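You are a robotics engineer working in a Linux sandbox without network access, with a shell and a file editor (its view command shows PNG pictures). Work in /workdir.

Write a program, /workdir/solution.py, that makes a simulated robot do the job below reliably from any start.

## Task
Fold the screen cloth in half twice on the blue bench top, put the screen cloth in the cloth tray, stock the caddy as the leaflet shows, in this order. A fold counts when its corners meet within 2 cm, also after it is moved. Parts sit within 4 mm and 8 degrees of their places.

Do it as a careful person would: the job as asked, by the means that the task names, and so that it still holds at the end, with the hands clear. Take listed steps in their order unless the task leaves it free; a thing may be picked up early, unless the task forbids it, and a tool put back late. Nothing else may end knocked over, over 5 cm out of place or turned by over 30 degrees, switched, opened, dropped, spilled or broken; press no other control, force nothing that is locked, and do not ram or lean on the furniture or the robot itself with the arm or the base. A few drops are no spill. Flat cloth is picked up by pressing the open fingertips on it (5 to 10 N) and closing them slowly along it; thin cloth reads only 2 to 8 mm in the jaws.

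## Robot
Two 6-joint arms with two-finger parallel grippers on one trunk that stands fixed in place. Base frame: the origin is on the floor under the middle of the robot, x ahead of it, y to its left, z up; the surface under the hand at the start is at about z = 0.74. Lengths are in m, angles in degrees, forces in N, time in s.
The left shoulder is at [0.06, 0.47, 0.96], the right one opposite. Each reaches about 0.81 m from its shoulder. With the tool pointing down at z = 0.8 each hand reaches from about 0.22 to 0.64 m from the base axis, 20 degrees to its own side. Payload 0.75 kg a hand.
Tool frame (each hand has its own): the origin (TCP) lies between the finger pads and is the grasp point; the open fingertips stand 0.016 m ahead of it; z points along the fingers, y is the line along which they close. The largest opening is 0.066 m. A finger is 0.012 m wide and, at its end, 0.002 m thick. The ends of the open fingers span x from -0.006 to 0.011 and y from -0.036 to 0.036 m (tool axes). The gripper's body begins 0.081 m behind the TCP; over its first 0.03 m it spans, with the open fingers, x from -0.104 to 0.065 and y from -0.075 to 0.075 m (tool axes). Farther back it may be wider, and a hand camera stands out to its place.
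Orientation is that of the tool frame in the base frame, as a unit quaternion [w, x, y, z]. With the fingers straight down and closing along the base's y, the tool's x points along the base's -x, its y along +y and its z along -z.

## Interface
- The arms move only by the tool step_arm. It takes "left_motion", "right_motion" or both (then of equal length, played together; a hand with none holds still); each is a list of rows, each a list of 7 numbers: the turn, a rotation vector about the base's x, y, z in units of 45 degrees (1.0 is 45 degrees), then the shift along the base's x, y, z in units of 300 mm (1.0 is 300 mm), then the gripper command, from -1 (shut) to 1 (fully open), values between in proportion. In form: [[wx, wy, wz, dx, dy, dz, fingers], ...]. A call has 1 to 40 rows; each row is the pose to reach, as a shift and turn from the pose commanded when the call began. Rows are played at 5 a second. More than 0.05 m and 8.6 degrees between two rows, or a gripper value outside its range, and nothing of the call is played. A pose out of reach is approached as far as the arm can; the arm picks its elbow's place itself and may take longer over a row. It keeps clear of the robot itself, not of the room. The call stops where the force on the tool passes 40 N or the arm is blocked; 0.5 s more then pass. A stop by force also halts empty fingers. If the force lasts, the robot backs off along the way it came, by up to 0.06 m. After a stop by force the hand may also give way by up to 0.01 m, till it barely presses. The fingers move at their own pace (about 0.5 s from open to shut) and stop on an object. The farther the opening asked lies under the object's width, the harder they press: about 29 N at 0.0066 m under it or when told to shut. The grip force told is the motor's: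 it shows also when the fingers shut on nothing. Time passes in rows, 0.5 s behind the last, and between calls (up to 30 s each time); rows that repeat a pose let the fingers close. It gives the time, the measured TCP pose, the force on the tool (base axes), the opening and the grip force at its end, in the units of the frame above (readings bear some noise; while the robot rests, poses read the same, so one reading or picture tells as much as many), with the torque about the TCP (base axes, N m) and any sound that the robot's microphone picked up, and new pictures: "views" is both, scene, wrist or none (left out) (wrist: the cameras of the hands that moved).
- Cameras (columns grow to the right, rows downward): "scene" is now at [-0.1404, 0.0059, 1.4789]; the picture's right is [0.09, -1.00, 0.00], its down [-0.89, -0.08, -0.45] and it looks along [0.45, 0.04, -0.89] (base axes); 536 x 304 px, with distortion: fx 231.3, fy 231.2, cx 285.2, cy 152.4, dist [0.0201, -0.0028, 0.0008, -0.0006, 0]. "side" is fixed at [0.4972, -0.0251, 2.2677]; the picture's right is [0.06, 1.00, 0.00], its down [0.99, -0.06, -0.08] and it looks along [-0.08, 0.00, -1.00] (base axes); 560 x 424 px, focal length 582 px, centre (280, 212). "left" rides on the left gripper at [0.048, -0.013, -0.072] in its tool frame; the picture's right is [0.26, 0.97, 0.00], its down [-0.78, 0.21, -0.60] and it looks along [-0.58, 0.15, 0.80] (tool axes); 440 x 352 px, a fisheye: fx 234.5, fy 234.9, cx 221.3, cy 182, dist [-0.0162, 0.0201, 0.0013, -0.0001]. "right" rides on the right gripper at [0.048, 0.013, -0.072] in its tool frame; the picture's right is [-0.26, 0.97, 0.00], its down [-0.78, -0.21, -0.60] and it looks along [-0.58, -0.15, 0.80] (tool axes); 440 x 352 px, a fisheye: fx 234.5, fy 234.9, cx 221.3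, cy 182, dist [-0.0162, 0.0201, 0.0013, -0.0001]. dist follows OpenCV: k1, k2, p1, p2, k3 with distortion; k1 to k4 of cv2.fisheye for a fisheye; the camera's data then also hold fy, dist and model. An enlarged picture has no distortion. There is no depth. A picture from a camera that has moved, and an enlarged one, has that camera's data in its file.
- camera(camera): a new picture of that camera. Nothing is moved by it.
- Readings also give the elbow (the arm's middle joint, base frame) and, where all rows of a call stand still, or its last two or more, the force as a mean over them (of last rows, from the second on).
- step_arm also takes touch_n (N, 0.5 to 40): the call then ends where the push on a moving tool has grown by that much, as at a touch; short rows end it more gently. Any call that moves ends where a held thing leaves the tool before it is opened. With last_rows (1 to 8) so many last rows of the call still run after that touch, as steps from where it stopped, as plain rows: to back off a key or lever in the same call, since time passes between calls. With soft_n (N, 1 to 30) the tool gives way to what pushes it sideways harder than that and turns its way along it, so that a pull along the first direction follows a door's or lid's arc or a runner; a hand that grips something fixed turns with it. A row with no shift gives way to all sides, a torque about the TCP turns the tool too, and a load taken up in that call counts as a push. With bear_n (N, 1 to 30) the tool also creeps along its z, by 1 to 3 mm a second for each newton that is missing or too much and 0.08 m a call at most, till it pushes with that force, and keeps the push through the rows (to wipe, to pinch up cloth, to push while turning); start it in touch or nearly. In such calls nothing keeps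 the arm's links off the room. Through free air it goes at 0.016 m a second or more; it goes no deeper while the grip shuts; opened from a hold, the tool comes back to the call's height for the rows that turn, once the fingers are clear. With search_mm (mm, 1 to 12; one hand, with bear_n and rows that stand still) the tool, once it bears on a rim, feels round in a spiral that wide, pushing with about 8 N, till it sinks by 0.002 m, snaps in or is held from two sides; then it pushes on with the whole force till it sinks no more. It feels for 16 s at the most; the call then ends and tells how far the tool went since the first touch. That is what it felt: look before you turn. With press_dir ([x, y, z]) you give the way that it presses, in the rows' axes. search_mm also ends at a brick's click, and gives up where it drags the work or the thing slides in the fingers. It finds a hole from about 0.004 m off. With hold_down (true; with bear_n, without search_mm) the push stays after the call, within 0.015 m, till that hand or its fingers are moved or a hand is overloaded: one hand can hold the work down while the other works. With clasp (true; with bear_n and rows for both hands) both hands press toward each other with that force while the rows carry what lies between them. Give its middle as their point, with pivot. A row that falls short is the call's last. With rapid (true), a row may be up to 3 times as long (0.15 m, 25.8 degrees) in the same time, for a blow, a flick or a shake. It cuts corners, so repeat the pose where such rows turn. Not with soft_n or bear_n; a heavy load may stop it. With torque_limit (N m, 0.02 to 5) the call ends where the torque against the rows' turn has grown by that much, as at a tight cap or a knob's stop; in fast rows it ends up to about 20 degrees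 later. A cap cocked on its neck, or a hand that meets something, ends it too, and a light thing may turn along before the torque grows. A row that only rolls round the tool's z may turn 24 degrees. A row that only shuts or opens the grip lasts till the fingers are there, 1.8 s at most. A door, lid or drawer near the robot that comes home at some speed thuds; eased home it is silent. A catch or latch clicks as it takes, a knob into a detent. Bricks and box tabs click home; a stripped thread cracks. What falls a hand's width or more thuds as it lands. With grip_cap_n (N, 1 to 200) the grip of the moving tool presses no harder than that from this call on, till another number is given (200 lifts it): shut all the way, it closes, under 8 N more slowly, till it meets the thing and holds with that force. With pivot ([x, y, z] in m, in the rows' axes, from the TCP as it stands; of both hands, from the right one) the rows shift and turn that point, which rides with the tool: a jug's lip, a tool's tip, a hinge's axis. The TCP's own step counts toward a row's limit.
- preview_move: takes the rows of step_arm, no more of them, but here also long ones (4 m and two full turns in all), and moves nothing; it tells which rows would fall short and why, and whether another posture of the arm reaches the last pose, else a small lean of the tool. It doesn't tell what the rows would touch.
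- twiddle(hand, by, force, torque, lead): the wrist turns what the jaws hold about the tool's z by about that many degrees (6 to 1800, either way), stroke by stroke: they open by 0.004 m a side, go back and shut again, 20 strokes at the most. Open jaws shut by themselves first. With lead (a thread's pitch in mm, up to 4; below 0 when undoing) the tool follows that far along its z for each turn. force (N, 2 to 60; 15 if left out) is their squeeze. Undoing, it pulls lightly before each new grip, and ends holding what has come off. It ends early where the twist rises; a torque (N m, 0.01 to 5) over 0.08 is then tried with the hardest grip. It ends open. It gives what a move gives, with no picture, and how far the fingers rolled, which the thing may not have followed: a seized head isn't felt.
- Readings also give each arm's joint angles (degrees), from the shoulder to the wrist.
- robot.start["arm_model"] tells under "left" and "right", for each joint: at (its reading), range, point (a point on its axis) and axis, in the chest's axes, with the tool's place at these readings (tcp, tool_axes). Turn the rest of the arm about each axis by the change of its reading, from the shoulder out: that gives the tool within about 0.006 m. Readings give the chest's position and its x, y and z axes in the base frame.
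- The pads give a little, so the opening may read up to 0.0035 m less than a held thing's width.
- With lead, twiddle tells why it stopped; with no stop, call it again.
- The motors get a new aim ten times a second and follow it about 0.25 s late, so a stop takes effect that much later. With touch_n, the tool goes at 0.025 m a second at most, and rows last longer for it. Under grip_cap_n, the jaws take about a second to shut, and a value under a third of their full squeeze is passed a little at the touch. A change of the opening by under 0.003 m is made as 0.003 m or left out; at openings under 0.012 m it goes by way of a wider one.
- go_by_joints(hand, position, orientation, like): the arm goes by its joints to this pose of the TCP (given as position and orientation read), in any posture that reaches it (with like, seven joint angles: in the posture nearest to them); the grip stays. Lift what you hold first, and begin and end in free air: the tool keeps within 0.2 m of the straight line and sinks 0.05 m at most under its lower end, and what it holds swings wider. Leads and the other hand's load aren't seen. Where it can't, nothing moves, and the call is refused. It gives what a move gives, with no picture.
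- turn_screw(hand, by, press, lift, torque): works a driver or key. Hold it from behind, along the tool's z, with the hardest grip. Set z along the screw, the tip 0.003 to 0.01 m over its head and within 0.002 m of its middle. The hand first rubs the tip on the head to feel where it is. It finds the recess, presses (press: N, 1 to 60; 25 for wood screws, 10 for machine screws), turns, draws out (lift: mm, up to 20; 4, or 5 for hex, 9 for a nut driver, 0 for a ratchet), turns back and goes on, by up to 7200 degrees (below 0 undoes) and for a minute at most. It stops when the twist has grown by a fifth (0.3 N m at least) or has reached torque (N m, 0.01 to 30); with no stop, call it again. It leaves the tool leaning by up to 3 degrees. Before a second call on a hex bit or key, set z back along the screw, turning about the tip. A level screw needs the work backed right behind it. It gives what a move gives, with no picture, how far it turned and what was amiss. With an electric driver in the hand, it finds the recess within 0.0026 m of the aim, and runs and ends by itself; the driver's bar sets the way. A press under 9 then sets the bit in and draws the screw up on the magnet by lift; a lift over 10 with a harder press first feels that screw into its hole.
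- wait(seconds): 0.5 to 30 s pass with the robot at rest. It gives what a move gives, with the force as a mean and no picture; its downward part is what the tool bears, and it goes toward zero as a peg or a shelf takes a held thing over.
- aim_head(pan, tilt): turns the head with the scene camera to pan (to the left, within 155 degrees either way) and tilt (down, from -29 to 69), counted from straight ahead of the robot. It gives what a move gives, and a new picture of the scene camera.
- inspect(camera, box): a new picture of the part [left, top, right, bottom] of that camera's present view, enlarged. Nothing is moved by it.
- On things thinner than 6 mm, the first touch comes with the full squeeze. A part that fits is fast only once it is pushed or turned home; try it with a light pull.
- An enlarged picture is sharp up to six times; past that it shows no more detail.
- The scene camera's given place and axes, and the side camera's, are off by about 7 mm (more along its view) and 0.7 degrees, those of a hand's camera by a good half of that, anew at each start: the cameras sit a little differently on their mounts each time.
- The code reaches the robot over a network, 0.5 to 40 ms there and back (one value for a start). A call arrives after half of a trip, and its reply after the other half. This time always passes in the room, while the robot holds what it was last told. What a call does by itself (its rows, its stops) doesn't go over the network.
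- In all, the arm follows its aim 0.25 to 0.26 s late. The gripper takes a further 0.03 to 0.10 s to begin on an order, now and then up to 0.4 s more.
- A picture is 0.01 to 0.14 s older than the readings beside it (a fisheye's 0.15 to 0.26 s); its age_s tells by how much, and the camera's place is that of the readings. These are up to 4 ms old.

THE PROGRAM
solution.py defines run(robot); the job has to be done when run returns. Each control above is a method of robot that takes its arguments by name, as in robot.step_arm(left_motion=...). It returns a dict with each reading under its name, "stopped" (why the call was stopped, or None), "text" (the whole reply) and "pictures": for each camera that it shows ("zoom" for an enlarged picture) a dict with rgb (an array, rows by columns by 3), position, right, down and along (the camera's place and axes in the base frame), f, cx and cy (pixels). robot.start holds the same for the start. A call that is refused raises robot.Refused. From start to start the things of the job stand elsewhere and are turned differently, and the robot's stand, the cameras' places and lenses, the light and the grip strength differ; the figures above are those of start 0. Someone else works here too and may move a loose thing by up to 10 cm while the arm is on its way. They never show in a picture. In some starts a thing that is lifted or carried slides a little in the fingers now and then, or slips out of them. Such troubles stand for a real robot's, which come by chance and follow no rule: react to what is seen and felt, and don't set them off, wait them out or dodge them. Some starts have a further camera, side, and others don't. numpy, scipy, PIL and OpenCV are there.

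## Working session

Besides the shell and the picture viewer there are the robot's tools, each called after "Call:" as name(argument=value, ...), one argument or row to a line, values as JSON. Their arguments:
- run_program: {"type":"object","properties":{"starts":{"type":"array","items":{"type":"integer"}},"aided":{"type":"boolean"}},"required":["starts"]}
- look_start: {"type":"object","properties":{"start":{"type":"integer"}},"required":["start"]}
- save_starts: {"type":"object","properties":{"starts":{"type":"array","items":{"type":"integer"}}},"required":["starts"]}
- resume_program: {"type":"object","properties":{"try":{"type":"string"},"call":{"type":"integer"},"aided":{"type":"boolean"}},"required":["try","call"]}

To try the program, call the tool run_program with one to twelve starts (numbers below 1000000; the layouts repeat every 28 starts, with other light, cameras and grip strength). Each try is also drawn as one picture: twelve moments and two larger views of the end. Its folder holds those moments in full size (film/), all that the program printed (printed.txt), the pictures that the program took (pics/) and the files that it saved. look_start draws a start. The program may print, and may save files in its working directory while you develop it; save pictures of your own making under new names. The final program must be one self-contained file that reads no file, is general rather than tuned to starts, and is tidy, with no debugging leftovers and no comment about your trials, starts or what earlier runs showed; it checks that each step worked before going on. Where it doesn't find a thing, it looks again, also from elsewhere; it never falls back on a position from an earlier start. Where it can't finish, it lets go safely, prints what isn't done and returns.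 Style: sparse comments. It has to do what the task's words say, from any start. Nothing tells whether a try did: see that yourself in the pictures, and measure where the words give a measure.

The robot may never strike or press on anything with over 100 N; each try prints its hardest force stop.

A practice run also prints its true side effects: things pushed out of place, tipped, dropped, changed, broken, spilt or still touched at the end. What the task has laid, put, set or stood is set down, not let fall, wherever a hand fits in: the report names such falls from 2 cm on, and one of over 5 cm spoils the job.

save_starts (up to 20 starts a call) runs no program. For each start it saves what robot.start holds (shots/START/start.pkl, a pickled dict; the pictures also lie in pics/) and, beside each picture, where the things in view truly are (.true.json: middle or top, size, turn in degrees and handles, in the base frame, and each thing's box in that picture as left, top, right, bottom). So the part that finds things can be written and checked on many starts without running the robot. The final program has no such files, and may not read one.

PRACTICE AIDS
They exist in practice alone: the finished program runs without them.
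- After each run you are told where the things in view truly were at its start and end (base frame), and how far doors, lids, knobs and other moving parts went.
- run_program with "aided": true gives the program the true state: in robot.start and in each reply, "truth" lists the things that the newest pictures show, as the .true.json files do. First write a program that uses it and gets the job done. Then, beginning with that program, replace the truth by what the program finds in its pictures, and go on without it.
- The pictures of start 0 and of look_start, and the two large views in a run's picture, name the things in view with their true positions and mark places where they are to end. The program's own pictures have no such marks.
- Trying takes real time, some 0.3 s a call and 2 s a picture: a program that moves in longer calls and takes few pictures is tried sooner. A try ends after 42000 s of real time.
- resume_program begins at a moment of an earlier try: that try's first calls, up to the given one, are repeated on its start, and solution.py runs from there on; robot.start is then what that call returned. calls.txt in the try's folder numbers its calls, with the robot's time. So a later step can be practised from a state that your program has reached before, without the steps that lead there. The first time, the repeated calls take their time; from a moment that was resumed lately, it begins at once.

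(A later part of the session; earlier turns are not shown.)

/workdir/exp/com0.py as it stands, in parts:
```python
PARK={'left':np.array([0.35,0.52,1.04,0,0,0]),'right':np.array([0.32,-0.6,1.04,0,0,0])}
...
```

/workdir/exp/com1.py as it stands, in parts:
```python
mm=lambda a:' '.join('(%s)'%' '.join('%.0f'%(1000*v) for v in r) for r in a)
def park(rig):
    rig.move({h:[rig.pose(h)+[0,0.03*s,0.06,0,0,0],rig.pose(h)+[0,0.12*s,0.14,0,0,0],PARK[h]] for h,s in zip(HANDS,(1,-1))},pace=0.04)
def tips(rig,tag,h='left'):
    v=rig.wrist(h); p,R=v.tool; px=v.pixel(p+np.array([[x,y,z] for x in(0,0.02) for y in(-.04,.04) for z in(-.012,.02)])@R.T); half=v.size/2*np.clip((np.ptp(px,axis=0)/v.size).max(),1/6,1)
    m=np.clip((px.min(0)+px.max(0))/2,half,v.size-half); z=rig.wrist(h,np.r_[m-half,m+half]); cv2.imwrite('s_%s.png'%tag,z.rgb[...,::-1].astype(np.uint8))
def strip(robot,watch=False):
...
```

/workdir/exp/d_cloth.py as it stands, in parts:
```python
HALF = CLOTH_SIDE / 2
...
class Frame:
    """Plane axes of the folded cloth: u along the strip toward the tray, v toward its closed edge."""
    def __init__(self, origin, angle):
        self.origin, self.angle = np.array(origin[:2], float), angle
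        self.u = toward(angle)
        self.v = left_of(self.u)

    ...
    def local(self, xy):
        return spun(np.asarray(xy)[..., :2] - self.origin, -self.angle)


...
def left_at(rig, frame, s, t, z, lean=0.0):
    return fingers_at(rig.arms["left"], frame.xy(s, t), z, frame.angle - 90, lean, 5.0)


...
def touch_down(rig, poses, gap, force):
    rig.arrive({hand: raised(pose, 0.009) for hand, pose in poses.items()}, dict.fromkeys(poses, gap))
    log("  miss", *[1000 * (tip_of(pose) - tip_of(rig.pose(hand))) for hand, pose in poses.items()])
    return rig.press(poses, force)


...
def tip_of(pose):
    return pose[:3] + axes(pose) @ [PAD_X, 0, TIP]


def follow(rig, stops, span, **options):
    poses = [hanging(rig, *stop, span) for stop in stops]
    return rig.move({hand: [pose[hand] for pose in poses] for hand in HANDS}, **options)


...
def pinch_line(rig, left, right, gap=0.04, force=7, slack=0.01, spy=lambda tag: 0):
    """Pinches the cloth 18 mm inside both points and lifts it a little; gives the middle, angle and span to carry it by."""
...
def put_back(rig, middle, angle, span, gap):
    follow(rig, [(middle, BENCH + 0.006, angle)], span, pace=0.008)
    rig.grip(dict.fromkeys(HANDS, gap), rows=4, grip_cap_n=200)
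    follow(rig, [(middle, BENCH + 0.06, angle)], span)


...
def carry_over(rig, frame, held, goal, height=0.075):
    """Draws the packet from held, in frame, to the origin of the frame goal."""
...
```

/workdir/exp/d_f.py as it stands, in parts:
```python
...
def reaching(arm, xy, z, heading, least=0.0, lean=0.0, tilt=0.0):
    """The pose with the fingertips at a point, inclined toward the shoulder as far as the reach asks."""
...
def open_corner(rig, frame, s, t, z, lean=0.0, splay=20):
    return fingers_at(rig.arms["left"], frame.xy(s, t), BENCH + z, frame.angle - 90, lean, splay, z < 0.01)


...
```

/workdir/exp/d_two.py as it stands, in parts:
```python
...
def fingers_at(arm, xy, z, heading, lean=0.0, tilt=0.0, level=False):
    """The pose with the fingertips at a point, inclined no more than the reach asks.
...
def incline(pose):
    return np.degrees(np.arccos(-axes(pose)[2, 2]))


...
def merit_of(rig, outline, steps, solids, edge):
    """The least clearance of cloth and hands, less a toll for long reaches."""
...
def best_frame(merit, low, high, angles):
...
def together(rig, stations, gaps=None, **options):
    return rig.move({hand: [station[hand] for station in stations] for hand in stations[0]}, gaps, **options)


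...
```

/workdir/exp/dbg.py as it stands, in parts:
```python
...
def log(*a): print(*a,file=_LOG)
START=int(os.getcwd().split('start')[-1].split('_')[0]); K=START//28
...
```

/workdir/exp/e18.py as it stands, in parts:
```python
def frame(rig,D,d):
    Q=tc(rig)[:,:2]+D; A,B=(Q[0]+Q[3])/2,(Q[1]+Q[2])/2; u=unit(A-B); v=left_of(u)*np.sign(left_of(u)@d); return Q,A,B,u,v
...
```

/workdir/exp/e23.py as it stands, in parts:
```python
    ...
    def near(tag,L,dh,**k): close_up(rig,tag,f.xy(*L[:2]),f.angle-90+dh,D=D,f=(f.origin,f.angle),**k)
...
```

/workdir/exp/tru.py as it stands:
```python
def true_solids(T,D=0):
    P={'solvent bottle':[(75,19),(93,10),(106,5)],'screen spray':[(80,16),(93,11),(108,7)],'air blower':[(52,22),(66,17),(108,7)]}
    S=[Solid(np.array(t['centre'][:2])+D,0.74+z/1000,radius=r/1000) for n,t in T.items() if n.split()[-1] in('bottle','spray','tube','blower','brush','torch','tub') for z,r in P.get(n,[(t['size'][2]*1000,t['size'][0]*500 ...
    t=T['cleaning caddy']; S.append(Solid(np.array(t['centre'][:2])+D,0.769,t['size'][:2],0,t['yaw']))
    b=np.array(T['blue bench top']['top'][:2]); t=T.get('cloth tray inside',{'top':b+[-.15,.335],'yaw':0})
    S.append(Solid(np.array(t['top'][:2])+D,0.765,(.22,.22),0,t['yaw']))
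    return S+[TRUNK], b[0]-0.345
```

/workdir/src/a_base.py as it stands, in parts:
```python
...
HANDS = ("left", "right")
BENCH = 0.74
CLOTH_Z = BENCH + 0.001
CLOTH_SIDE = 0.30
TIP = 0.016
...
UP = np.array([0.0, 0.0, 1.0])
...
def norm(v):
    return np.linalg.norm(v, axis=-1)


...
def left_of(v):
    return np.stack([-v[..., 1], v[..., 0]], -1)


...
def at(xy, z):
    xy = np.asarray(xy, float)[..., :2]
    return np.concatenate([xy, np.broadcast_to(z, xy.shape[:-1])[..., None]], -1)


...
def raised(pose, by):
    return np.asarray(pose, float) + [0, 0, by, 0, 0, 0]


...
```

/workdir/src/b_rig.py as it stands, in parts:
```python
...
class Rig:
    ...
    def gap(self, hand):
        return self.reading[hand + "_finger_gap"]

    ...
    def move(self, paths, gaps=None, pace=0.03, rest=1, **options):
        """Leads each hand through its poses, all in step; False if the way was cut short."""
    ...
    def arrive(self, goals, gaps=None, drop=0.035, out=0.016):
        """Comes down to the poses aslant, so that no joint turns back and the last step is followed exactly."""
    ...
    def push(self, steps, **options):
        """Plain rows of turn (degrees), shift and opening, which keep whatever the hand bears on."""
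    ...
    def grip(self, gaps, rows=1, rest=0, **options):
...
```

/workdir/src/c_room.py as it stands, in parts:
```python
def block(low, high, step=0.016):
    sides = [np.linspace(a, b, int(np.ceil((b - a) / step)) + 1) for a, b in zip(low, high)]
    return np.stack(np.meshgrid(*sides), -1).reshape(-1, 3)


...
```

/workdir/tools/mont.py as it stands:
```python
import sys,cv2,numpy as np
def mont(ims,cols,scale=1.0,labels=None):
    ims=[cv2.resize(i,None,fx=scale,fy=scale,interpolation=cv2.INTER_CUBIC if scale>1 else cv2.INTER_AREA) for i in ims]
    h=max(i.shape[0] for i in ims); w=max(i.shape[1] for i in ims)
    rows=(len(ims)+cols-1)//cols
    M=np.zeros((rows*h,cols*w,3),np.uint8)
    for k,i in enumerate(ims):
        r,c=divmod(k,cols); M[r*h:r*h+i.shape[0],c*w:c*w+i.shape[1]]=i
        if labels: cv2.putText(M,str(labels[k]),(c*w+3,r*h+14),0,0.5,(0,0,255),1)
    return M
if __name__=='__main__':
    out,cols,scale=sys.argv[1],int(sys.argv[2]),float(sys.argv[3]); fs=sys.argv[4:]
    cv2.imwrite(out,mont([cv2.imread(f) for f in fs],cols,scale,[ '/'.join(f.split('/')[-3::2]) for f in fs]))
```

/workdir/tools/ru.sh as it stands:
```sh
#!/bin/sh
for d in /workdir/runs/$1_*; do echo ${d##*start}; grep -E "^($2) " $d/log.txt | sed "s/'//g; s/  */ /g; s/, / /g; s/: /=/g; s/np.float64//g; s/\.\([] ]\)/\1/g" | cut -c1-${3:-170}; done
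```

View /workdir/v/m.png

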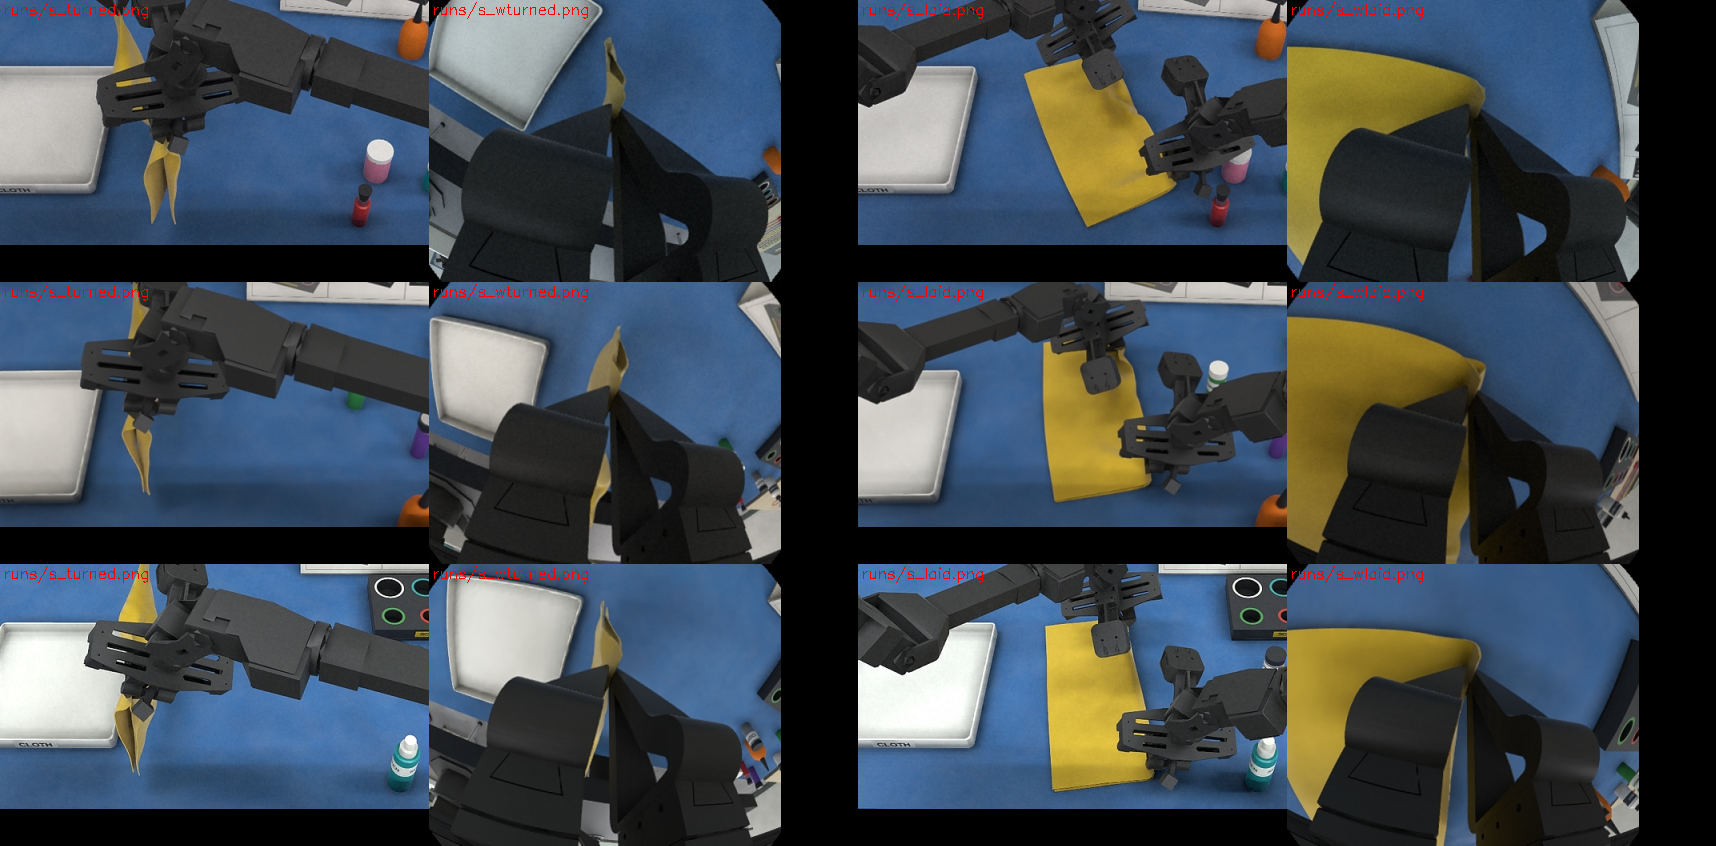

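```bash
cd /workdir
cat >> exp/d_f.py <<'E'


def far_end(rig, frame, s, t, z):
    """The left hand on the closed edge, tilted along it before it leans."""
    arm, xy = rig.arms["left"], frame.xy(s, t)
    for tilt in np.arange(0, 19, 1.5):
        pose = reaching(arm, xy, BENCH + z, frame.angle + 180, tilt=-tilt)
        if incline(pose) < tilt + 0.1:
            break
    return pose


LAYING = np.array([[0.125, 0.175], [0.120, 0.150], [0.095, 0.125], [0.02, 0.065], [-0.035, 0.032], [-0.072, 0.014]])


def laying(rig, frame, t, z, span=CLOTH_SIDE - 0.036):
    return {"left": far_end(rig, frame, span / 2, t, z), "right": closed_corner(rig, frame, -span / 2, t, z, 24 * (z < 0.04))}


def closed_corner(rig, frame, s, t, z, least=24):
    return reaching(rig.arms["right"], frame.xy(s, t), BENCH + z, frame.angle, least)


def strip_merit(rig, frame, solids, edge):
    outline = frame.xy(*block([-HALF, -0.085, 0], [HALF, 0.11, 0], 0.02)[:, :2].T)
    return merit_of(rig, outline, lambda: [
        (0.04, 16, [{"left": far_end(rig, frame, 0.132, *LAYING[4])}]),
        (0.01, 28, [{"right": closed_corner(rig, frame, s, t, z)} for s, t, z in (
            (-0.132, 0.125, 0.15), (-0.132, -0.072, 0.014), (0.05, -0.072, 0.06), (0.1, -0.072, 0.02))]),
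        (0.064, 22, [{"left": open_corner(rig, frame, s, 0.04, 0)} for s in (-0.123, -0.1, 0.13)])], solids, edge)


def plan_strip(rig, near, solids, edge):
    return best_frame(lambda f: strip_merit(rig, f, solids, edge), [0.36, near[1] - 0.09], [0.5, near[1] + 0.03], (5, 20, 35))


def first_fold(rig, left, right, frame, slack=0.01, watch=lambda tag: 0, **how):
    middle, angle, span = pinch_line(rig, left, right, slack=slack, **how)
    if min(map(rig.gap, HANDS)) < 0.001:
        return put_back(rig, middle, angle, span, 0.04)
    follow(rig, [(middle, BENCH + z, angle) for z in (0.04, 0.1, 0.175)], span, pace=0.015)
    gaps = [rig.gap(hand) for hand in HANDS]
    over = frame.xy(0, LAYING[0, 0])
    follow(rig, [(middle + (over - middle) * k, BENCH + 0.175, angle + (frame.angle - angle) * k)
                 for k in np.linspace(0.125, 0.875, 7)], span, pace=0.02, rest=0)
    together(rig, [laying(rig, frame, *LAYING[0], span)], pace=0.02, rest=6)
    together(rig, [laying(rig, frame, t, z, span) for t, z in LAYING[1:-1]], pace=0.012)
    watch("laid")
    rig.grip({"left": 0.012}, grip_cap_n=200)
    t, z = LAYING[-1]
    span += slack
    rig.move({"left": far_end(rig, frame, span / 2, t - 0.015, z + 0.004), "right": closed_corner(rig, frame, -span / 2, t, z)},
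             {"left": 0.03}, pace=0.008)
    rig.move({"left": [raised(rig.pose("left"), 0.05), far_end(rig, frame, 0.1, 0.1, 0.15)]})
    return gaps


def close_by(rig, way, gap, shift, roll=0.0, lead=0.0, cap=20):
    steps = []
    for part in np.r_[np.linspace(0.1, 1, 10), 1, 1]:
        tip = at(-left_of(way), 0) * roll * part
        steps.append([*tip, *(at(way * (shift * part + lead * min(1, 3 * part)), 0) + np.cross(np.radians(tip), TIP * UP)), gap * (1 - part)])
    if not rig.push({"left": steps}, grip_cap_n=cap):
        rig.grip({"left": 0.0}, rest=2)
E
cat > exp/e31.py <<'E'
def run(robot):
    rng=np.random.default_rng(START+31); ch=lambda *a:a[rng.integers(len(a))]
    rig,f,look,L,S,D=strip(robot,False); gap=0.066
    if np.abs(np.r_[L[2]-L[3],L[1]-L[0]]).max()>0.025: return park(rig)
    R0=f.local(tip_of(rig.pose('right'))); rig.move({'left':open_corner(rig,f,-0.07,0.15,0.16)},{'left':gap})
    end=L[2:,0].min(); side=L[2:,1].min(); t0=side-0.018; mode=ch((1.8,0.024,0,0),(1.8,0.033,1,0.004))
    pose=open_corner(rig,f,end-0.005+gap/2,t0,0.002,-mode[0],16); rig.move({'left':open_corner(rig,f,end+0.03,t0+0.02,0.06,0,16)})
    touch_down(rig,{'left':pose},gap,6); close_by(rig,f.u,gap,*mode[1:]); p1=f.local(tip_of(rig.pose('left')))
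    def both(s,z,ds=0,dt=0): return {'left':open_corner(rig,f,s+ds,t0-0.003+dt,z,0,16),'right':closed_corner(rig,f,s,R0[1]+0.002+dt,z)}
    together(rig,[both(-0.115,0.03,p1[0]+0.115)],pace=0.01); tips(rig,'k4'); L1,_=look('l',0.1,-0.1); log('T take',mode[1],rig.gap('left'),mm([L1[3]-L1[2]]))
    if norm(L1[3]-L1[2])>0.02: return park(rig)
    far=(L[0,0]+L[1,0])/2; dt=(L[0,1]+L[1,1])/2-L[2:,1].mean(); e=far-0.06; er=far-0.05; low=ch(0.009,0.012); how=ch('sweep','sweep','pull')
    together(rig,[both(-0.07,0.07,0.01),both(-0.01,0.085,0,dt/2),both(er-0.045,0.065,e-er,dt),both(er-0.015,0.035,e-er,dt),both(er,0.016,e-er,dt)],pace=0.012,rest=2)
    L2,txt=look('n',0.11,0.075); log('T  held',txt)
    rig.grip({'right':0.03},rows=2,grip_cap_n=200); rig.move({'right':[closed_corner(rig,f,er+0.012,R0[1]+dt-0.01,0.03),closed_corner(rig,f,er-0.02,R0[1]-0.04,0.12),PARK['right']]},pace=0.02)
    P=lambda s,z,t=t0+dt:open_corner(rig,f,s,t,z,0,10)
    if how=='sweep':
        rig.move({'left':P(e+0.003,low)},pace=0.004); rig.move({'left':P(e+0.018,low)},{'left':0.03},pace=0.004,grip_cap_n=200); tips(rig,'k5'); rig.move({'left':P(e+0.078,low)},pace=0.006)
    else:
        rig.grip({'left':0.016},grip_cap_n=200); tips(rig,'k5'); rig.move({'left':P(e+0.07,low+0.003)},pace=0.006)
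    z=tip_of(rig.pose('left'))[2]-BENCH; tips(rig,'k6'); rig.move({'left':[P(e+0.08,0.06),P(e+0.04,0.14,0.2)]}); L,txt=look('g',0.11,0.075); log('T f2',how,low,'%.0f'%(z*1000),txt)
    if rig.robot.T['screen cloth']['top_z']>0.7585:
        for t in(-0.03,):
            Q=lambda s,z:reaching(rig.arms['left'],f.xy(s,t0+dt+t-0.03),BENCH+z,f.angle,0) 
            Q=lambda s,z:fingers_at(rig.arms['left'],f.xy(s,t0+dt+t-0.03),BENCH+z,f.angle,level=True)
            rig.move({'left':Q(far-0.085,0.08)},{'left':0.064}); rig.arrive({'left':Q(far-0.085,0.012)}); rig.move({'left':Q(far+0.005,0.012)},pace=0.006); inc=incline(rig.pose('left')); z=tip_of(rig.pose('left'))[2]-BENCH
            rig.move({'left':[Q(far,0.06),P(e+0.04,0.14,0.2)]}); L,txt=look('h',0.11,0.075); log('T again %.0f %.0f'%(inc,z*1000),txt)
    if np.ptp(L[:,:2],axis=0).max()>0.03: return
    g=Frame(f.origin,f.angle+90); Lg=g.local(f.xy(*L[:,:2].T)); tray=S[-2]; inset=ch(0.045,0.07); edge=Lg[:,0].max(); t=Lg[:,1].mean()+inset; mode=ch((4,0.024,0,0),(4,0.033,2,0.005))
    pose=left_at(rig,g,edge+0.005-gap/2,t,CLOTH_Z+0.002,mode[0]); rig.move({'left':raised(pose,0.08)},{'left':gap}); touch_down(rig,{'left':pose},gap,6); tips(rig,'k7'); close_by(rig,-g.u,gap,*mode[1:])
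    rig.push({"left": [[0, 0, 0, 0, 0, z, 0] for z in (0.004, 0.008, 0.012, 0.012)]}); tips(rig,'k8'); held=g.local(tip_of(rig.pose('left'))); g0=rig.gap('left')
    goal=Frame(tray.centre+[0.075-inset,0.03],90); g1=carry_over(rig,g,held,goal); f.__init__(tray.centre,0)
    rig.move({'left':PARK['left']+[0,0.15,0,0,0,0]}); L,txt=look('j',0.13); log('T tray',inset,mode[1],g0,g1,txt,mm([L[0]]))
E
tools/mk.sh exp/d_cloth.py exp/d_two.py exp/d_f.py exp/tru.py exp/com0.py exp/com1.py exp/e31.py
```

```text
(no output)
```

Call:
run_program(
  starts=[29,31,35,37,43,45,47,55],
  aided=true,
)

```text
start 29: the program ran to its end; ended at 176 s after 92 calls; force stops 0; side effects: none; picture: runs/038_start29/film.png
truly, at the start (base frame, m): screen cloth middle [0.454, 0.068, 0.741], its own corners [[0.282, 0.191, 0.741], [0.33, -0.103, 0.741], [0.624, -0.05, 0.742], [0.576, 0.234, 0.741]], 100% lying open; blue bench top top [0.585, 0.025, 0.74], turned -90.0 degrees; cloth tray inside top [0.435, 0.36, 0.744], turned -90.0 degrees; cleaning caddy middle [0.59, -0.249, 0.754], turned -90.0 degrees; solvent bottle middle [0.393, -0.485, 0.793], turned -72.0 degrees; screen spray middle [0.276, -0.143, 0.794], turned -8.0 degrees; finger cot tube middle [0.443, -0.179, 0.775], turned 6.0 degrees; air blower middle [0.414, -0.249, 0.794], turned -133.0 degrees; swab tube middle [0.472, -0.348, 0.783], turned 159.0 degrees; lens brush middle [0.32, -0.318, 0.78], turned 58.0 degrees; inspection torch middle [0.305, -0.407, 0.782], turned 4.0 degrees; sticker tub middle [0.323, -0.252, 0.769], turned -159.0 degrees; cloth tray middle [0.435, 0.36, 0.752], turned -90.0 degrees; leaflet middle [0.777, -0.223, 0.873], turned -90.0 degrees
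truly, at the end (base frame, m): screen cloth middle [0.463, 0.339, 0.753], its own corners [[0.501, 0.417, 0.745], [0.513, 0.436, 0.745], [0.503, 0.436, 0.75], [0.541, 0.295, 0.776]], 26% lying open; blue bench top top [0.585, 0.025, 0.74], turned -90.0 degrees; cloth tray inside top [0.435, 0.36, 0.744], turned -90.0 degrees; cleaning caddy middle [0.59, -0.249, 0.754], turned -90.0 degrees; solvent bottle middle [0.393, -0.485, 0.793], turned -72.0 degrees; screen spray middle [0.276, -0.143, 0.794], turned -8.0 degrees; finger cot tube middle [0.443, -0.179, 0.775], turned 6.0 degrees; air blower middle [0.414, -0.249, 0.794], turned -133.0 degrees; swab tube middle [0.472, -0.348, 0.783], turned 159.0 degrees; lens brush middle [0.32, -0.318, 0.78], turned 58.0 degrees; inspection torch middle [0.305, -0.407, 0.782], turned 4.0 degrees; sticker tub middle [0.323, -0.252, 0.769], turned -159.0 degrees; cloth tray middle [0.435, 0.36, 0.752], turned -90.0 degrees; red lead middle [0.392, -0.915, 0.742]

start 31: the program ran to its end; ended at 101 s after 53 calls; force stops 0; side effects: cs cloth is still touched; picture: runs/038_start31/film.png
truly, at the start (base frame, m): screen cloth middle [0.457, 0.018, 0.741], its own corners [[0.303, 0.163, 0.741], [0.311, -0.135, 0.741], [0.61, -0.122, 0.742], [0.6, 0.167, 0.741]], 100% lying open; blue bench top top [0.585, -0.025, 0.74], turned -90.0 degrees; cloth tray inside top [0.435, 0.31, 0.744], turned -90.0 degrees; cleaning caddy middle [0.546, -0.325, 0.754], turned -91.0 degrees; solvent bottle middle [0.39, -0.497, 0.793], turned -140.0 degrees; screen spray middle [0.364, -0.224, 0.794], turned -172.0 degrees; finger cot tube middle [0.261, -0.328, 0.775], turned -76.0 degrees; air blower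 middle [0.297, -0.207, 0.794], turned 120.0 degrees; swab tube middle [0.43, -0.283, 0.783], turned -7.0 degrees; lens brush middle [0.446, -0.42, 0.78], turned -14.0 degrees; inspection torch middle [0.323, -0.293, 0.782], turned -31.0 degrees; sticker tub middle [0.348, -0.408, 0.769], turned 25.0 degrees; cloth tray middle [0.435, 0.31, 0.752], turned -90.0 degrees
truly, at the end (base frame, m): screen cloth middle [0.381, -0.035, 0.779], its own corners [[0.453, 0.094, 0.742], [0.278, -0.095, 0.765], [0.309, -0.127, 0.747], [0.457, 0.087, 0.741]], 35% lying open; blue bench top top [0.585, -0.025, 0.74], turned -90.0 degrees; cloth tray inside top [0.435, 0.31, 0.744], turned -90.0 degrees; cleaning caddy middle [0.546, -0.325, 0.754], turned -91.0 degrees; solvent bottle middle [0.39, -0.497, 0.793], turned -140.0 degrees; screen spray middle [0.364, -0.224, 0.794], turned -172.0 degrees; finger cot tube middle [0.261, -0.328, 0.775], turned -76.0 degrees; air blower middle [0.297, -0.207, 0.794], turned 120.0 degrees; swab tube middle [0.43, -0.283, 0.783], turned -7.0 degrees; lens brush middle [0.446, -0.42, 0.78], turned -14.0 degrees; inspection torch middle [0.323, -0.293, 0.782], turned -31.0 degrees; sticker tub middle [0.348, -0.408, 0.769], turned 25.0 degrees; cloth tray middle [0.435, 0.31, 0.752], turned -90.0 degrees

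start 35: the program ran to its end; ended at 170 s after 89 calls; force stops 0; side effects: none; picture: runs/038_start35/film.png
truly, at the start (base frame, m): screen cloth middle [0.418, 0.014, 0.741], its own corners [[0.25, 0.142, 0.741], [0.289, -0.153, 0.741], [0.584, -0.109, 0.742], [0.545, 0.177, 0.741]], 100% lying open; blue bench top top [0.535, -0.025, 0.74], turned -90.0 degrees; cloth tray inside top [0.385, 0.31, 0.744], turned -90.0 degrees; cleaning caddy middle [0.491, -0.402, 0.754], turned -100.0 degrees; solvent bottle middle [0.251, -0.336, 0.793], turned -157.0 degrees; screen spray middle [0.341, -0.402, 0.794], turned 72.0 degrees; finger cot tube middle [0.331, -0.223, 0.775], turned -139.0 degrees; air blower middle [0.351, -0.326, 0.794], turned -103.0 degrees; swab tube middle [0.206, -0.4, 0.783], turned 161.0 degrees; lens brush middle [0.498, -0.223, 0.78], turned -71.0 degrees; inspection torch middle [0.243, -0.488, 0.782], turned -122.0 degrees; sticker tub middle [0.27, -0.187, 0.769], turned 3.0 degrees; cloth tray middle [0.385, 0.31, 0.752], turned -90.0 degrees
truly, at the end (base frame, m): screen cloth middle [0.393, 0.314, 0.749], its own corners [[0.441, 0.388, 0.746], [0.464, 0.391, 0.745], [0.464, 0.387, 0.755], [0.443, 0.384, 0.745]], 27% lying open; blue bench top top [0.535, -0.025, 0.74], turned -90.0 degrees; cloth tray inside top [0.385, 0.31, 0.744], turned -90.0 degrees; cleaning caddy middle [0.491, -0.402, 0.754], turned -100.0 degrees; solvent bottle middle [0.251, -0.336, 0.793], turned -157.0 degrees; screen spray middle [0.341, -0.402, 0.794], turned 72.0 degrees; finger cot tube middle [0.331, -0.223, 0.775], turned -139.0 degrees; air blower middle [0.351, -0.326, 0.794], turned -103.0 degrees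; swab tube middle [0.206, -0.4, 0.783], turned 161.0 degrees; lens brush middle [0.498, -0.223, 0.78], turned -71.0 degrees; inspection torch middle [0.243, -0.488, 0.782], turned -122.0 degrees; sticker tub middle [0.27, -0.187, 0.769], turned 3.0 degrees

start 37: the program ran to its end; ended at 143 s after 73 calls; force stops 0; side effects: none; picture: runs/038_start37/film.png
truly, at the start (base frame, m): screen cloth middle [0.484, 0.059, 0.741], its own corners [[0.342, 0.216, 0.741], [0.327, -0.082, 0.741], [0.625, -0.092, 0.742], [0.638, 0.196, 0.741]], 100% lying open; blue bench top top [0.585, 0.025, 0.74], turned -90.0 degrees; cloth tray inside top [0.435, 0.36, 0.744], turned -90.0 degrees; cleaning caddy middle [0.507, -0.409, 0.754], turned -89.0 degrees; solvent bottle middle [0.352, -0.357, 0.793], turned -1.0 degrees; screen spray middle [0.339, -0.222, 0.794], turned 50.0 degrees; finger cot tube middle [0.291, -0.343, 0.775], turned -10.0 degrees; air blower middle [0.602, -0.226, 0.794], turned 103.0 degrees; swab tube middle [0.274, -0.485, 0.783], turned -42.0 degrees; lens brush middle [0.284, -0.113, 0.78], turned 97.0 degrees; inspection torch middle [0.351, -0.512, 0.782], turned 6.0 degrees; sticker tub middle [0.36, -0.142, 0.769], turned -89.0 degrees; leaflet middle [0.771, -0.227, 0.873], turned -97.0 degrees
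truly, at the end (base frame, m): screen cloth middle [0.492, 0.092, 0.747], its own corners [[0.535, 0.196, 0.741], [0.459, 0.048, 0.755], [0.436, 0.042, 0.755], [0.54, 0.182, 0.741]], 26% lying open; blue bench top top [0.585, 0.025, 0.74], turned -90.0 degrees; cloth tray inside top [0.435, 0.36, 0.744], turned -90.0 degrees; cleaning caddy middle [0.507, -0.409, 0.754], turned -89.0 degrees; solvent bottle middle [0.352, -0.357, 0.793], turned -1.0 degrees; screen spray middle [0.339, -0.222, 0.794], turned 50.0 degrees; finger cot tube middle [0.291, -0.343, 0.775], turned -10.0 degrees; air blower middle [0.602, -0.226, 0.794], turned 103.0 degrees; swab tube middle [0.274, -0.485, 0.783], turned -42.0 degrees; lens brush middle [0.284, -0.113, 0.78], turned 97.0 degrees; inspection torch middle [0.351, -0.512, 0.782], turned 6.0 degrees; sticker tub middle [0.36, -0.142, 0.769], turned -89.0 degrees; cloth tray middle [0.435, 0.36, 0.752], turned -90.0 degrees; pack of surface wipes middle [0.855, 0.225, 0.766], turned -93.0 degrees; box of nitrile gloves middle [0.845, 0.495, 0.773], turned -88.0 degrees; red lead middle [0.392, -0.915, 0.742]

start 43: the program ran to its end; ended at 148 s after 73 calls; force stops 0; side effects: none; picture: runs/038_start43/film.png
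truly, at the start (base frame, m): screen cloth middle [0.467, 0.057, 0.741], its own corners [[0.309, 0.198, 0.741], [0.325, -0.099, 0.741], [0.623, -0.078, 0.742], [0.606, 0.21, 0.741]], 100% lying open; blue bench top top [0.585, 0.025, 0.74], turned -90.0 degrees; cloth tray inside top [0.435, 0.36, 0.744], turned -90.0 degrees; cleaning caddy middle [0.585, -0.282, 0.754], turned -89.0 degrees; solvent bottle middle [0.546, -0.467, 0.793], turned 120.0 degrees; screen spray middle [0.347, -0.14, 0.794], turned -118.0 degrees; finger cot tube middle [0.433, -0.196, 0.775], turned -109.0 degrees; air blower middle [0.339, -0.456, 0.794], turned -77.0 degrees; swab tube middle [0.383, -0.323, 0.783], turned 75.0 degrees; lens brush middle [0.282, -0.281, 0.78], turned -89.0 degrees; inspection torch middle [0.331, -0.317, 0.782], turned 164.0 degrees; sticker tub middle [0.282, -0.205, 0.769], turned 43.0 degrees
truly, at the end (base frame, m): screen cloth middle [0.504, 0.105, 0.748], its own corners [[0.53, 0.196, 0.742], [0.54, 0.215, 0.753], [0.473, 0.031, 0.756], [0.536, 0.187, 0.741]], 26% lying open; blue bench top top [0.585, 0.025, 0.74], turned -90.0 degrees; cloth tray inside top [0.435, 0.36, 0.744], turned -90.0 degrees; cleaning caddy middle [0.585, -0.282, 0.754], turned -89.0 degrees; solvent bottle middle [0.546, -0.467, 0.793], turned 120.0 degrees; screen spray middle [0.347, -0.14, 0.794], turned -118.0 degrees; finger cot tube middle [0.433, -0.196, 0.775], turned -109.0 degrees; air blower middle [0.339, -0.456, 0.794], turned -77.0 degrees; swab tube middle [0.383, -0.323, 0.783], turned 75.0 degrees; lens brush middle [0.282, -0.281, 0.78], turned -89.0 degrees; inspection torch middle [0.331, -0.317, 0.782], turned 164.0 degrees; sticker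 tub middle [0.282, -0.205, 0.769], turned 43.0 degrees; cloth tray middle [0.435, 0.36, 0.752], turned -90.0 degrees; pack of surface wipes middle [0.855, 0.225, 0.766], turned -93.0 degrees; box of nitrile gloves middle [0.845, 0.495, 0.773], turned -88.0 degrees; red lead middle [0.392, -0.915, 0.742]

start 45: the program ran to its end; ended at 140 s after 73 calls; force stops 0; side effects: none; picture: runs/038_start45/film.png
truly, at the start (base frame, m): screen cloth middle [0.397, 0.068, 0.741], its own corners [[0.251, 0.221, 0.741], [0.243, -0.077, 0.741], [0.542, -0.08, 0.742], [0.548, 0.209, 0.741]], 100% lying open; blue bench top top [0.535, 0.025, 0.74], turned -90.0 degrees; cloth tray inside top [0.385, 0.36, 0.744], turned -90.0 degrees; cleaning caddy middle [0.518, -0.411, 0.754], turned -89.0 degrees; solvent bottle middle [0.387, -0.519, 0.793], turned 156.0 degrees; screen spray middle [0.293, -0.296, 0.794], turned 68.0 degrees; finger cot tube middle [0.39, -0.396, 0.775], turned -9.0 degrees; air blower middle [0.233, -0.199, 0.794], turned 111.0 degrees; swab tube middle [0.442, -0.143, 0.783], turned 63.0 degrees; lens brush middle [0.293, -0.406, 0.78], turned -78.0 degrees; inspection torch middle [0.352, -0.225, 0.782], turned -46.0 degrees; sticker tub middle [0.233, -0.339, 0.769], turned -1.0 degrees; cloth tray middle [0.385, 0.36, 0.752], turned -90.0 degrees
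truly, at the end (base frame, m): screen cloth middle [0.482, 0.1, 0.746], its own corners [[0.531, 0.198, 0.742], [0.448, 0.067, 0.751], [0.422, 0.067, 0.753], [0.531, 0.193, 0.741]], 26% lying open; blue bench top top [0.535, 0.025, 0.74], turned -90.0 degrees; cloth tray inside top [0.385, 0.36, 0.744], turned -90.0 degrees; cleaning caddy middle [0.518, -0.411, 0.754], turned -89.0 degrees; solvent bottle middle [0.387, -0.519, 0.793], turned 156.0 degrees; screen spray middle [0.293, -0.296, 0.794], turned 68.0 degrees; finger cot tube middle [0.39, -0.396, 0.775], turned -9.0 degrees; air blower middle [0.233, -0.199, 0.794], turned 111.0 degrees; swab tube middle [0.442, -0.143, 0.783], turned 63.0 degrees; lens brush middle [0.293, -0.406, 0.78], turned -78.0 degrees; inspection torch middle [0.352, -0.225, 0.782], turned -46.0 degrees; sticker tub middle [0.233, -0.339, 0.769], turned -1.0 degrees; cloth tray middle [0.385, 0.36, 0.752], turned -90.0 degrees; pack of surface wipes middle [0.805, 0.225, 0.766], turned -93.0 degrees; box of nitrile gloves middle [0.795, 0.495, 0.773], turned -88.0 degrees; red lead middle [0.342, -0.915, 0.742]

start 47: the program ran to its end; ended at 108 s after 53 calls; force stops 0; side effects: cs cloth is still touched; picture: runs/038_start47/film.png
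truly, at the start (base frame, m): screen cloth middle [0.407, 0.12, 0.741], its own corners [[0.243, 0.253, 0.741], [0.273, -0.043, 0.741], [0.57, -0.008, 0.742], [0.539, 0.279, 0.741]], 100% lying open; blue bench top top [0.585, 0.075, 0.74], turned -90.0 degrees; cloth tray inside top [0.435, 0.41, 0.744], turned -90.0 degrees; cleaning caddy middle [0.554, -0.308, 0.754], turned -65.0 degrees; solvent bottle middle [0.398, -0.307, 0.793], turned 50.0 degrees; screen spray middle [0.264, -0.337, 0.794], turned -171.0 degrees; finger cot tube middle [0.329, -0.388, 0.775], turned 166.0 degrees; air blower middle [0.293, -0.264, 0.794], turned 148.0 degrees; swab tube middle [0.291, -0.1, 0.783], turned -156.0 degrees; lens brush middle [0.447, -0.135, 0.78], turned -152.0 degrees; inspection torch middle [0.368, -0.442, 0.782], turned 43.0 degrees; sticker tub middle [0.385, -0.114, 0.769], turned -142.0 degrees; cloth tray middle [0.435, 0.41, 0.752], turned -90.0 degrees
truly, at the end (base frame, m): screen cloth middle [0.365, 0.032, 0.784], its own corners [[0.43, 0.159, 0.743], [0.297, -0.061, 0.767], [0.303, -0.058, 0.763], [0.436, 0.155, 0.742]], 31% lying open; blue bench top top [0.585, 0.075, 0.74], turned -90.0 degrees; cloth tray inside top [0.435, 0.41, 0.744], turned -90.0 degrees; cleaning caddy middle [0.554, -0.308, 0.754], turned -65.0 degrees; solvent bottle middle [0.398, -0.307, 0.793], turned 50.0 degrees; screen spray middle [0.264, -0.337, 0.794], turned -171.0 degrees; finger cot tube middle [0.329, -0.388, 0.775], turned 166.0 degrees; air blower middle [0.293, -0.264, 0.794], turned 148.0 degrees; swab tube middle [0.291, -0.1, 0.783], turned -156.0 degrees; lens brush middle [0.447, -0.135, 0.78], turned -152.0 degrees; inspection torch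 middle [0.368, -0.442, 0.782], turned 43.0 degrees; sticker tub middle [0.385, -0.114, 0.769], turned -142.0 degrees; cloth tray middle [0.435, 0.41, 0.752], turned -90.0 degrees

start 55: the program ran to its end; ended at 172 s after 91 calls; force stops 0; side effects: none; picture: runs/038_start55/film.png
truly, at the start (base frame, m): screen cloth middle [0.394, 0.067, 0.741], its own corners [[0.219, 0.186, 0.741], [0.274, -0.107, 0.741], [0.567, -0.047, 0.742], [0.512, 0.236, 0.741]], 100% lying open; blue bench top top [0.535, 0.025, 0.74], turned -90.0 degrees; cloth tray inside top [0.385, 0.36, 0.744], turned -90.0 degrees; cleaning caddy middle [0.486, -0.272, 0.754], turned -84.0 degrees; solvent bottle middle [0.353, -0.366, 0.793], turned -72.0 degrees; screen spray middle [0.224, -0.494, 0.794], turned -83.0 degrees; finger cot tube middle [0.303, -0.444, 0.775], turned 75.0 degrees; air blower middle [0.4, -0.517, 0.794], turned 96.0 degrees; swab tube middle [0.355, -0.255, 0.783], turned -151.0 degrees; lens brush middle [0.351, -0.315, 0.78], turned 90.0 degrees; inspection torch middle [0.328, -0.171, 0.782], turned 86.0 degrees; sticker tub middle [0.22, -0.246, 0.769], turned -54.0 degrees; leaflet middle [0.713, -0.184, 0.873], turned -84.0 degrees; cloth tray middle [0.385, 0.36, 0.752], turned -90.0 degrees
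truly, at the end (base frame, m): screen cloth middle [0.398, 0.354, 0.748], its own corners [[0.46, 0.424, 0.747], [0.46, 0.438, 0.748], [0.449, 0.438, 0.756], [0.459, 0.423, 0.745]], 27% lying open; blue bench top top [0.535, 0.025, 0.74], turned -90.0 degrees; cloth tray inside top [0.385, 0.36, 0.744], turned -90.0 degrees; cleaning caddy middle [0.486, -0.272, 0.754], turned -84.0 degrees; solvent bottle middle [0.353, -0.366, 0.793], turned -72.0 degrees; screen spray middle [0.224, -0.494, 0.794], turned -83.0 degrees; finger cot tube middle [0.303, -0.444, 0.775], turned 75.0 degrees; air blower middle [0.4, -0.517, 0.794], turned 96.0 degrees; swab tube middle [0.355, -0.255, 0.783], turned -151.0 degrees; lens brush middle [0.351, -0.315, 0.78], turned 90.0 degrees; inspection torch middle [0.328, -0.171, 0.782], turned 86.0 degrees; sticker tub middle [0.22, -0.246, 0.769], turned -54.0 degrees; cloth tray middle [0.385, 0.36, 0.752], turned -90.0 degrees; red lead middle [0.342, -0.915, 0.742]; red power plug middle [0.49, -0.88, 0.745], turned -90.0 degrees
```

```bash
cd /workdir; tools/ru.sh 038 'T|W|STOP|SHORT' 200; python3 tools/mont.py v/m.png 5 0.65 $(for s in 29 31 35 37 43 45 47 55; do for t in g h j; do ls runs/038_start$s/s_$t.png 2>/dev/null; done; done)
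```

```text
29
T plan [0.42 0.1 ] 5 22
T f1 (2 5 1) (1 3 2) (131 92) (-165 54)
T take 0.024 0.0099 (3 -2 -1)
T held (0 5 1) (-55 -11 25) (-53 -14 23) max 63 top 44
T f2 sweep 0.009 7 (0 5 2) (8 25 6) (1 17 9) max 27 top 27
T again 9 9 (0 5 2) (9 25 6) (-5 23 15) max 28 top 20
T tray 0.045 0.033 0.0042 0.0038 (-40 122 4) (-28 141 4) (-38 141 9) max 148 top 54 (106 -65 35)
31
T plan [0.42 0.05] 5 26
T f1 (2 8 1) (1 4 2) (131 88) (-164 50)
T take 0.024 0.0101 (-32 -19 -17)
STOP call 53 stopped in row 5 (left hand)=the held thing left the tool; the commanded pose is now the measured one
35
T plan [0.43 0.05] 8 26
T f1 (9 -7 2) (7 6 2) (139 65) (-157 49)
T take 0.033 0.0101 (5 -6 -1)
T held (9 -7 2) (-60 -12 19) (-56 -16 18) max 71 top 37
T f2 sweep 0.012 14 (9 -7 2) (28 -8 6) (-11 -8 8) max 40 top 45
T again 42 15 (9 -7 1) (28 -7 5) (25 -16 19) max 35 top 26
T tray 0.07 0.033 0.007 0.007 (-2 4 5) (21 7 4) (21 3 14) max 25 top 28 (58 74 4)
37
T plan [0.44 0.07] 17 13
T f1 (-1 16 0) (-1 3 2) (125 78) (-171 46)
T take 0.024 0.0 (-0 -4 -2)
T held (-1 16 0) (-161 -85 6) (-167 -90 0) max 197 top 32
T f2 sweep 0.009 7 (-1 15 0) (-161 -84 4) (-168 -88 0) max 196 top 38
T again 18 12 (-1 15 0) (-117 -104 14) (-141 -103 14) max 184 top 28
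43
T plan [0.42 0.08] 4 26
T f1 (1 7 2) (0 5 2) (128 92) (-166 45)
T take 0.024 0.0099 (-10 -12 -7)
T held (-8 10 1) (-61 -15 20) (-150 -135 0) max 203 top 44
T f2 sweep 0.012 11 (-8 10 2) (-29 14 25) (-152 -134 0) max 203 top 35
T again 13 10 (-5 9 1) (6 28 12) (-73 -151 15) max 196 top 45
45
T plan [0.43 0.08] 13 28
T f1 (2 6 1) (1 -0 2) (127 88) (-168 52)
T take 0.033 0.0 (-3 -2 -2)
T held (1 5 1) (-150 -70 12) (-154 -77 1) max 175 top 33
T f2 sweep 0.012 11 (1 5 1) (-149 -70 14) (-156 -78 6) max 177 top 25
T again 12 11 (1 5 1) (-108 -105 10) (-134 -99 12) max 171 top 25
47
T plan [0.42 0.14] 3 7
T f1 (0 7 1) (-1 6 0) (125 92) (-169 47)
T take 0.033 0.0097 (-29 -21 -16)
STOP call 53 stopped in row 5 (left hand)=the held thing left the tool; the commanded pose is now the measured one
55
T plan [0.43 0.08] 11 28
T f1 (6 -4 1) (5 2 2) (141 63) (-156 55)
T take 0.033 0.0086 (1 -1 -1)
T held (3 -1 1) (-60 -18 21) (-58 -17 19) max 68 top 43
T f2 sweep 0.012 9 (3 0 2) (5 8 14) (-21 0 25) max 34 top 26
T again 28 14 (3 0 2) (5 8 14) (-19 1 25) max 32 top 26
T tray 0.045 0.024 0.0079 0.0076 (1 1 6) (1 15 7) (-10 15 15) max 21 top 21 (74 63 4)
```

View /workdir/v/m.png

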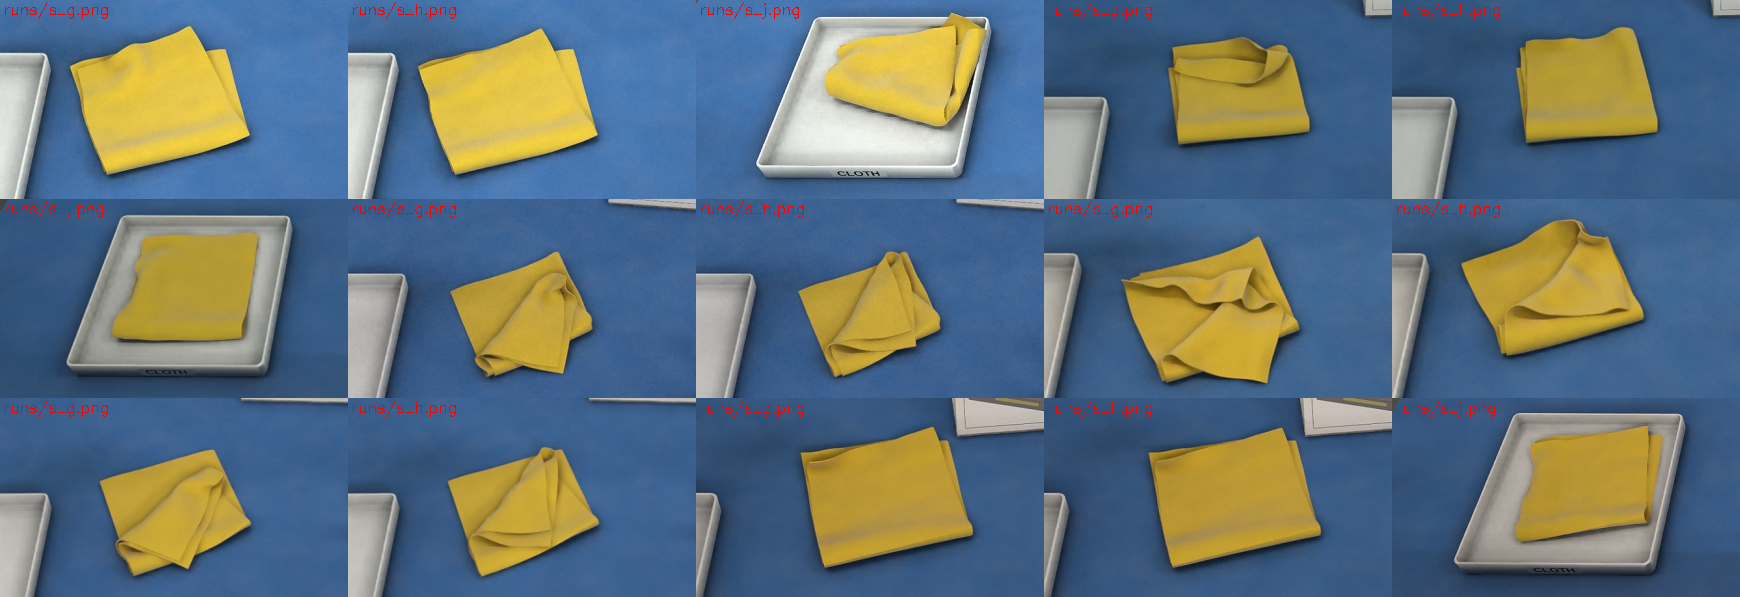

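```bash
cd /workdir && python3 tools/mont.py v/m.png 4 0.75 runs/038_start*/s_k4.png runs/038_start{37,45,31,47}/s_c.png; for s in 37 45 31 29; do grep -B6 "T take" runs/038_start$s/log.txt | cut -c1-120; done; grep -B5 "^T sym 4" runs/037_start29/log.txt | cut -c1-120
```

```text
  step left -3.7 got 17.5 roll 0.5 [-13.7, 10.6, 12.2]
  step right -4.2 got 18.1 roll -0.3 [-12.4, -12.1, 11.0]
  step right -2.0 got 18.0 roll -0.2 [-18.0, -16.8, 12.3]
T f1 (-1 16 0) (-1 3 2) (125 78) (-171 46)
  miss [ -0.9343  -0.2016 -10.2172]
  step left -13.2 got 24.2 roll 2.2 [-5.8, 13.0, 12.2]
T take 0.024 0.0 (-0 -4 -2)
  step left -1.8 got 17.6 roll 0.3 [-8.4, 8.5, 12.3]
  step right -3.4 got 17.1 roll -0.3 [-2.7, -2.4, 9.6]
  step right -2.3 got 17.0 roll -0.2 [-6.2, -6.9, 12.7]
T f1 (2 6 1) (1 -0 2) (127 88) (-168 52)
  miss [ -1.2104   0.943  -10.5286]
  step left -13.5 got 26.9 roll 2.6 [-6.0, 10.9, 13.7]
T take 0.033 0.0 (-3 -2 -2)
  step left -3.8 got 17.7 roll 0.4 [-14.6, 12.6, 13.2]
  step right -3.8 got 17.6 roll -0.3 [-7.0, -5.8, 10.7]
  step right -2.0 got 17.6 roll -0.4 [-6.8, -5.9, 11.6]
T f1 (2 8 1) (1 4 2) (131 88) (-164 50)
  miss [-0.8034  0.0173 -8.3482]
  step left -11.3 got 23.0 roll 2.4 [-6.5, 14.1, 11.4]
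T take 0.024 0.0101 (-32 -19 -17)
  step right -3.0 got 17.3 roll -0.1 [-15.1, -14.7, 9.7]
  step right -2.2 got 17.2 roll -0.4 [-19.2, -16.9, 12.8]
T f1 (2 5 1) (1 3 2) (131 92) (-165 54)
  miss [-0.4004 -0.9248 -7.9692]
  step left -11.0 got 19.7 roll 2.5 [-1.0, 2.8, 6.7]
  step left -3.1 got 18.9 roll 2.3 [-8.4, 15.0, 14.8]
T take 0.024 0.0099 (3 -2 -1)
W laid (142 66 0) (145 67 2) (-151 50 2) (-153 48 0) [0.0023, 0.0023]
T f1 (2 2 2) (2 3 2) (138 70) (-155 47)
  miss [ 0.8342  0.308  -8.9185]
  step left -11.8 got 19.1 roll 1.8 [-5.7, 8.2, 7.4]
  step left -1.0 got 18.6 roll 1.7 [-5.4, 8.9, 10.3]
T sym 4 pre (-2 -3 -2) tip (28 -20) (31 -24) roll 1.7 2.2 gap 4.6 in (1 -1 -3) back (-1 -9 0)
```

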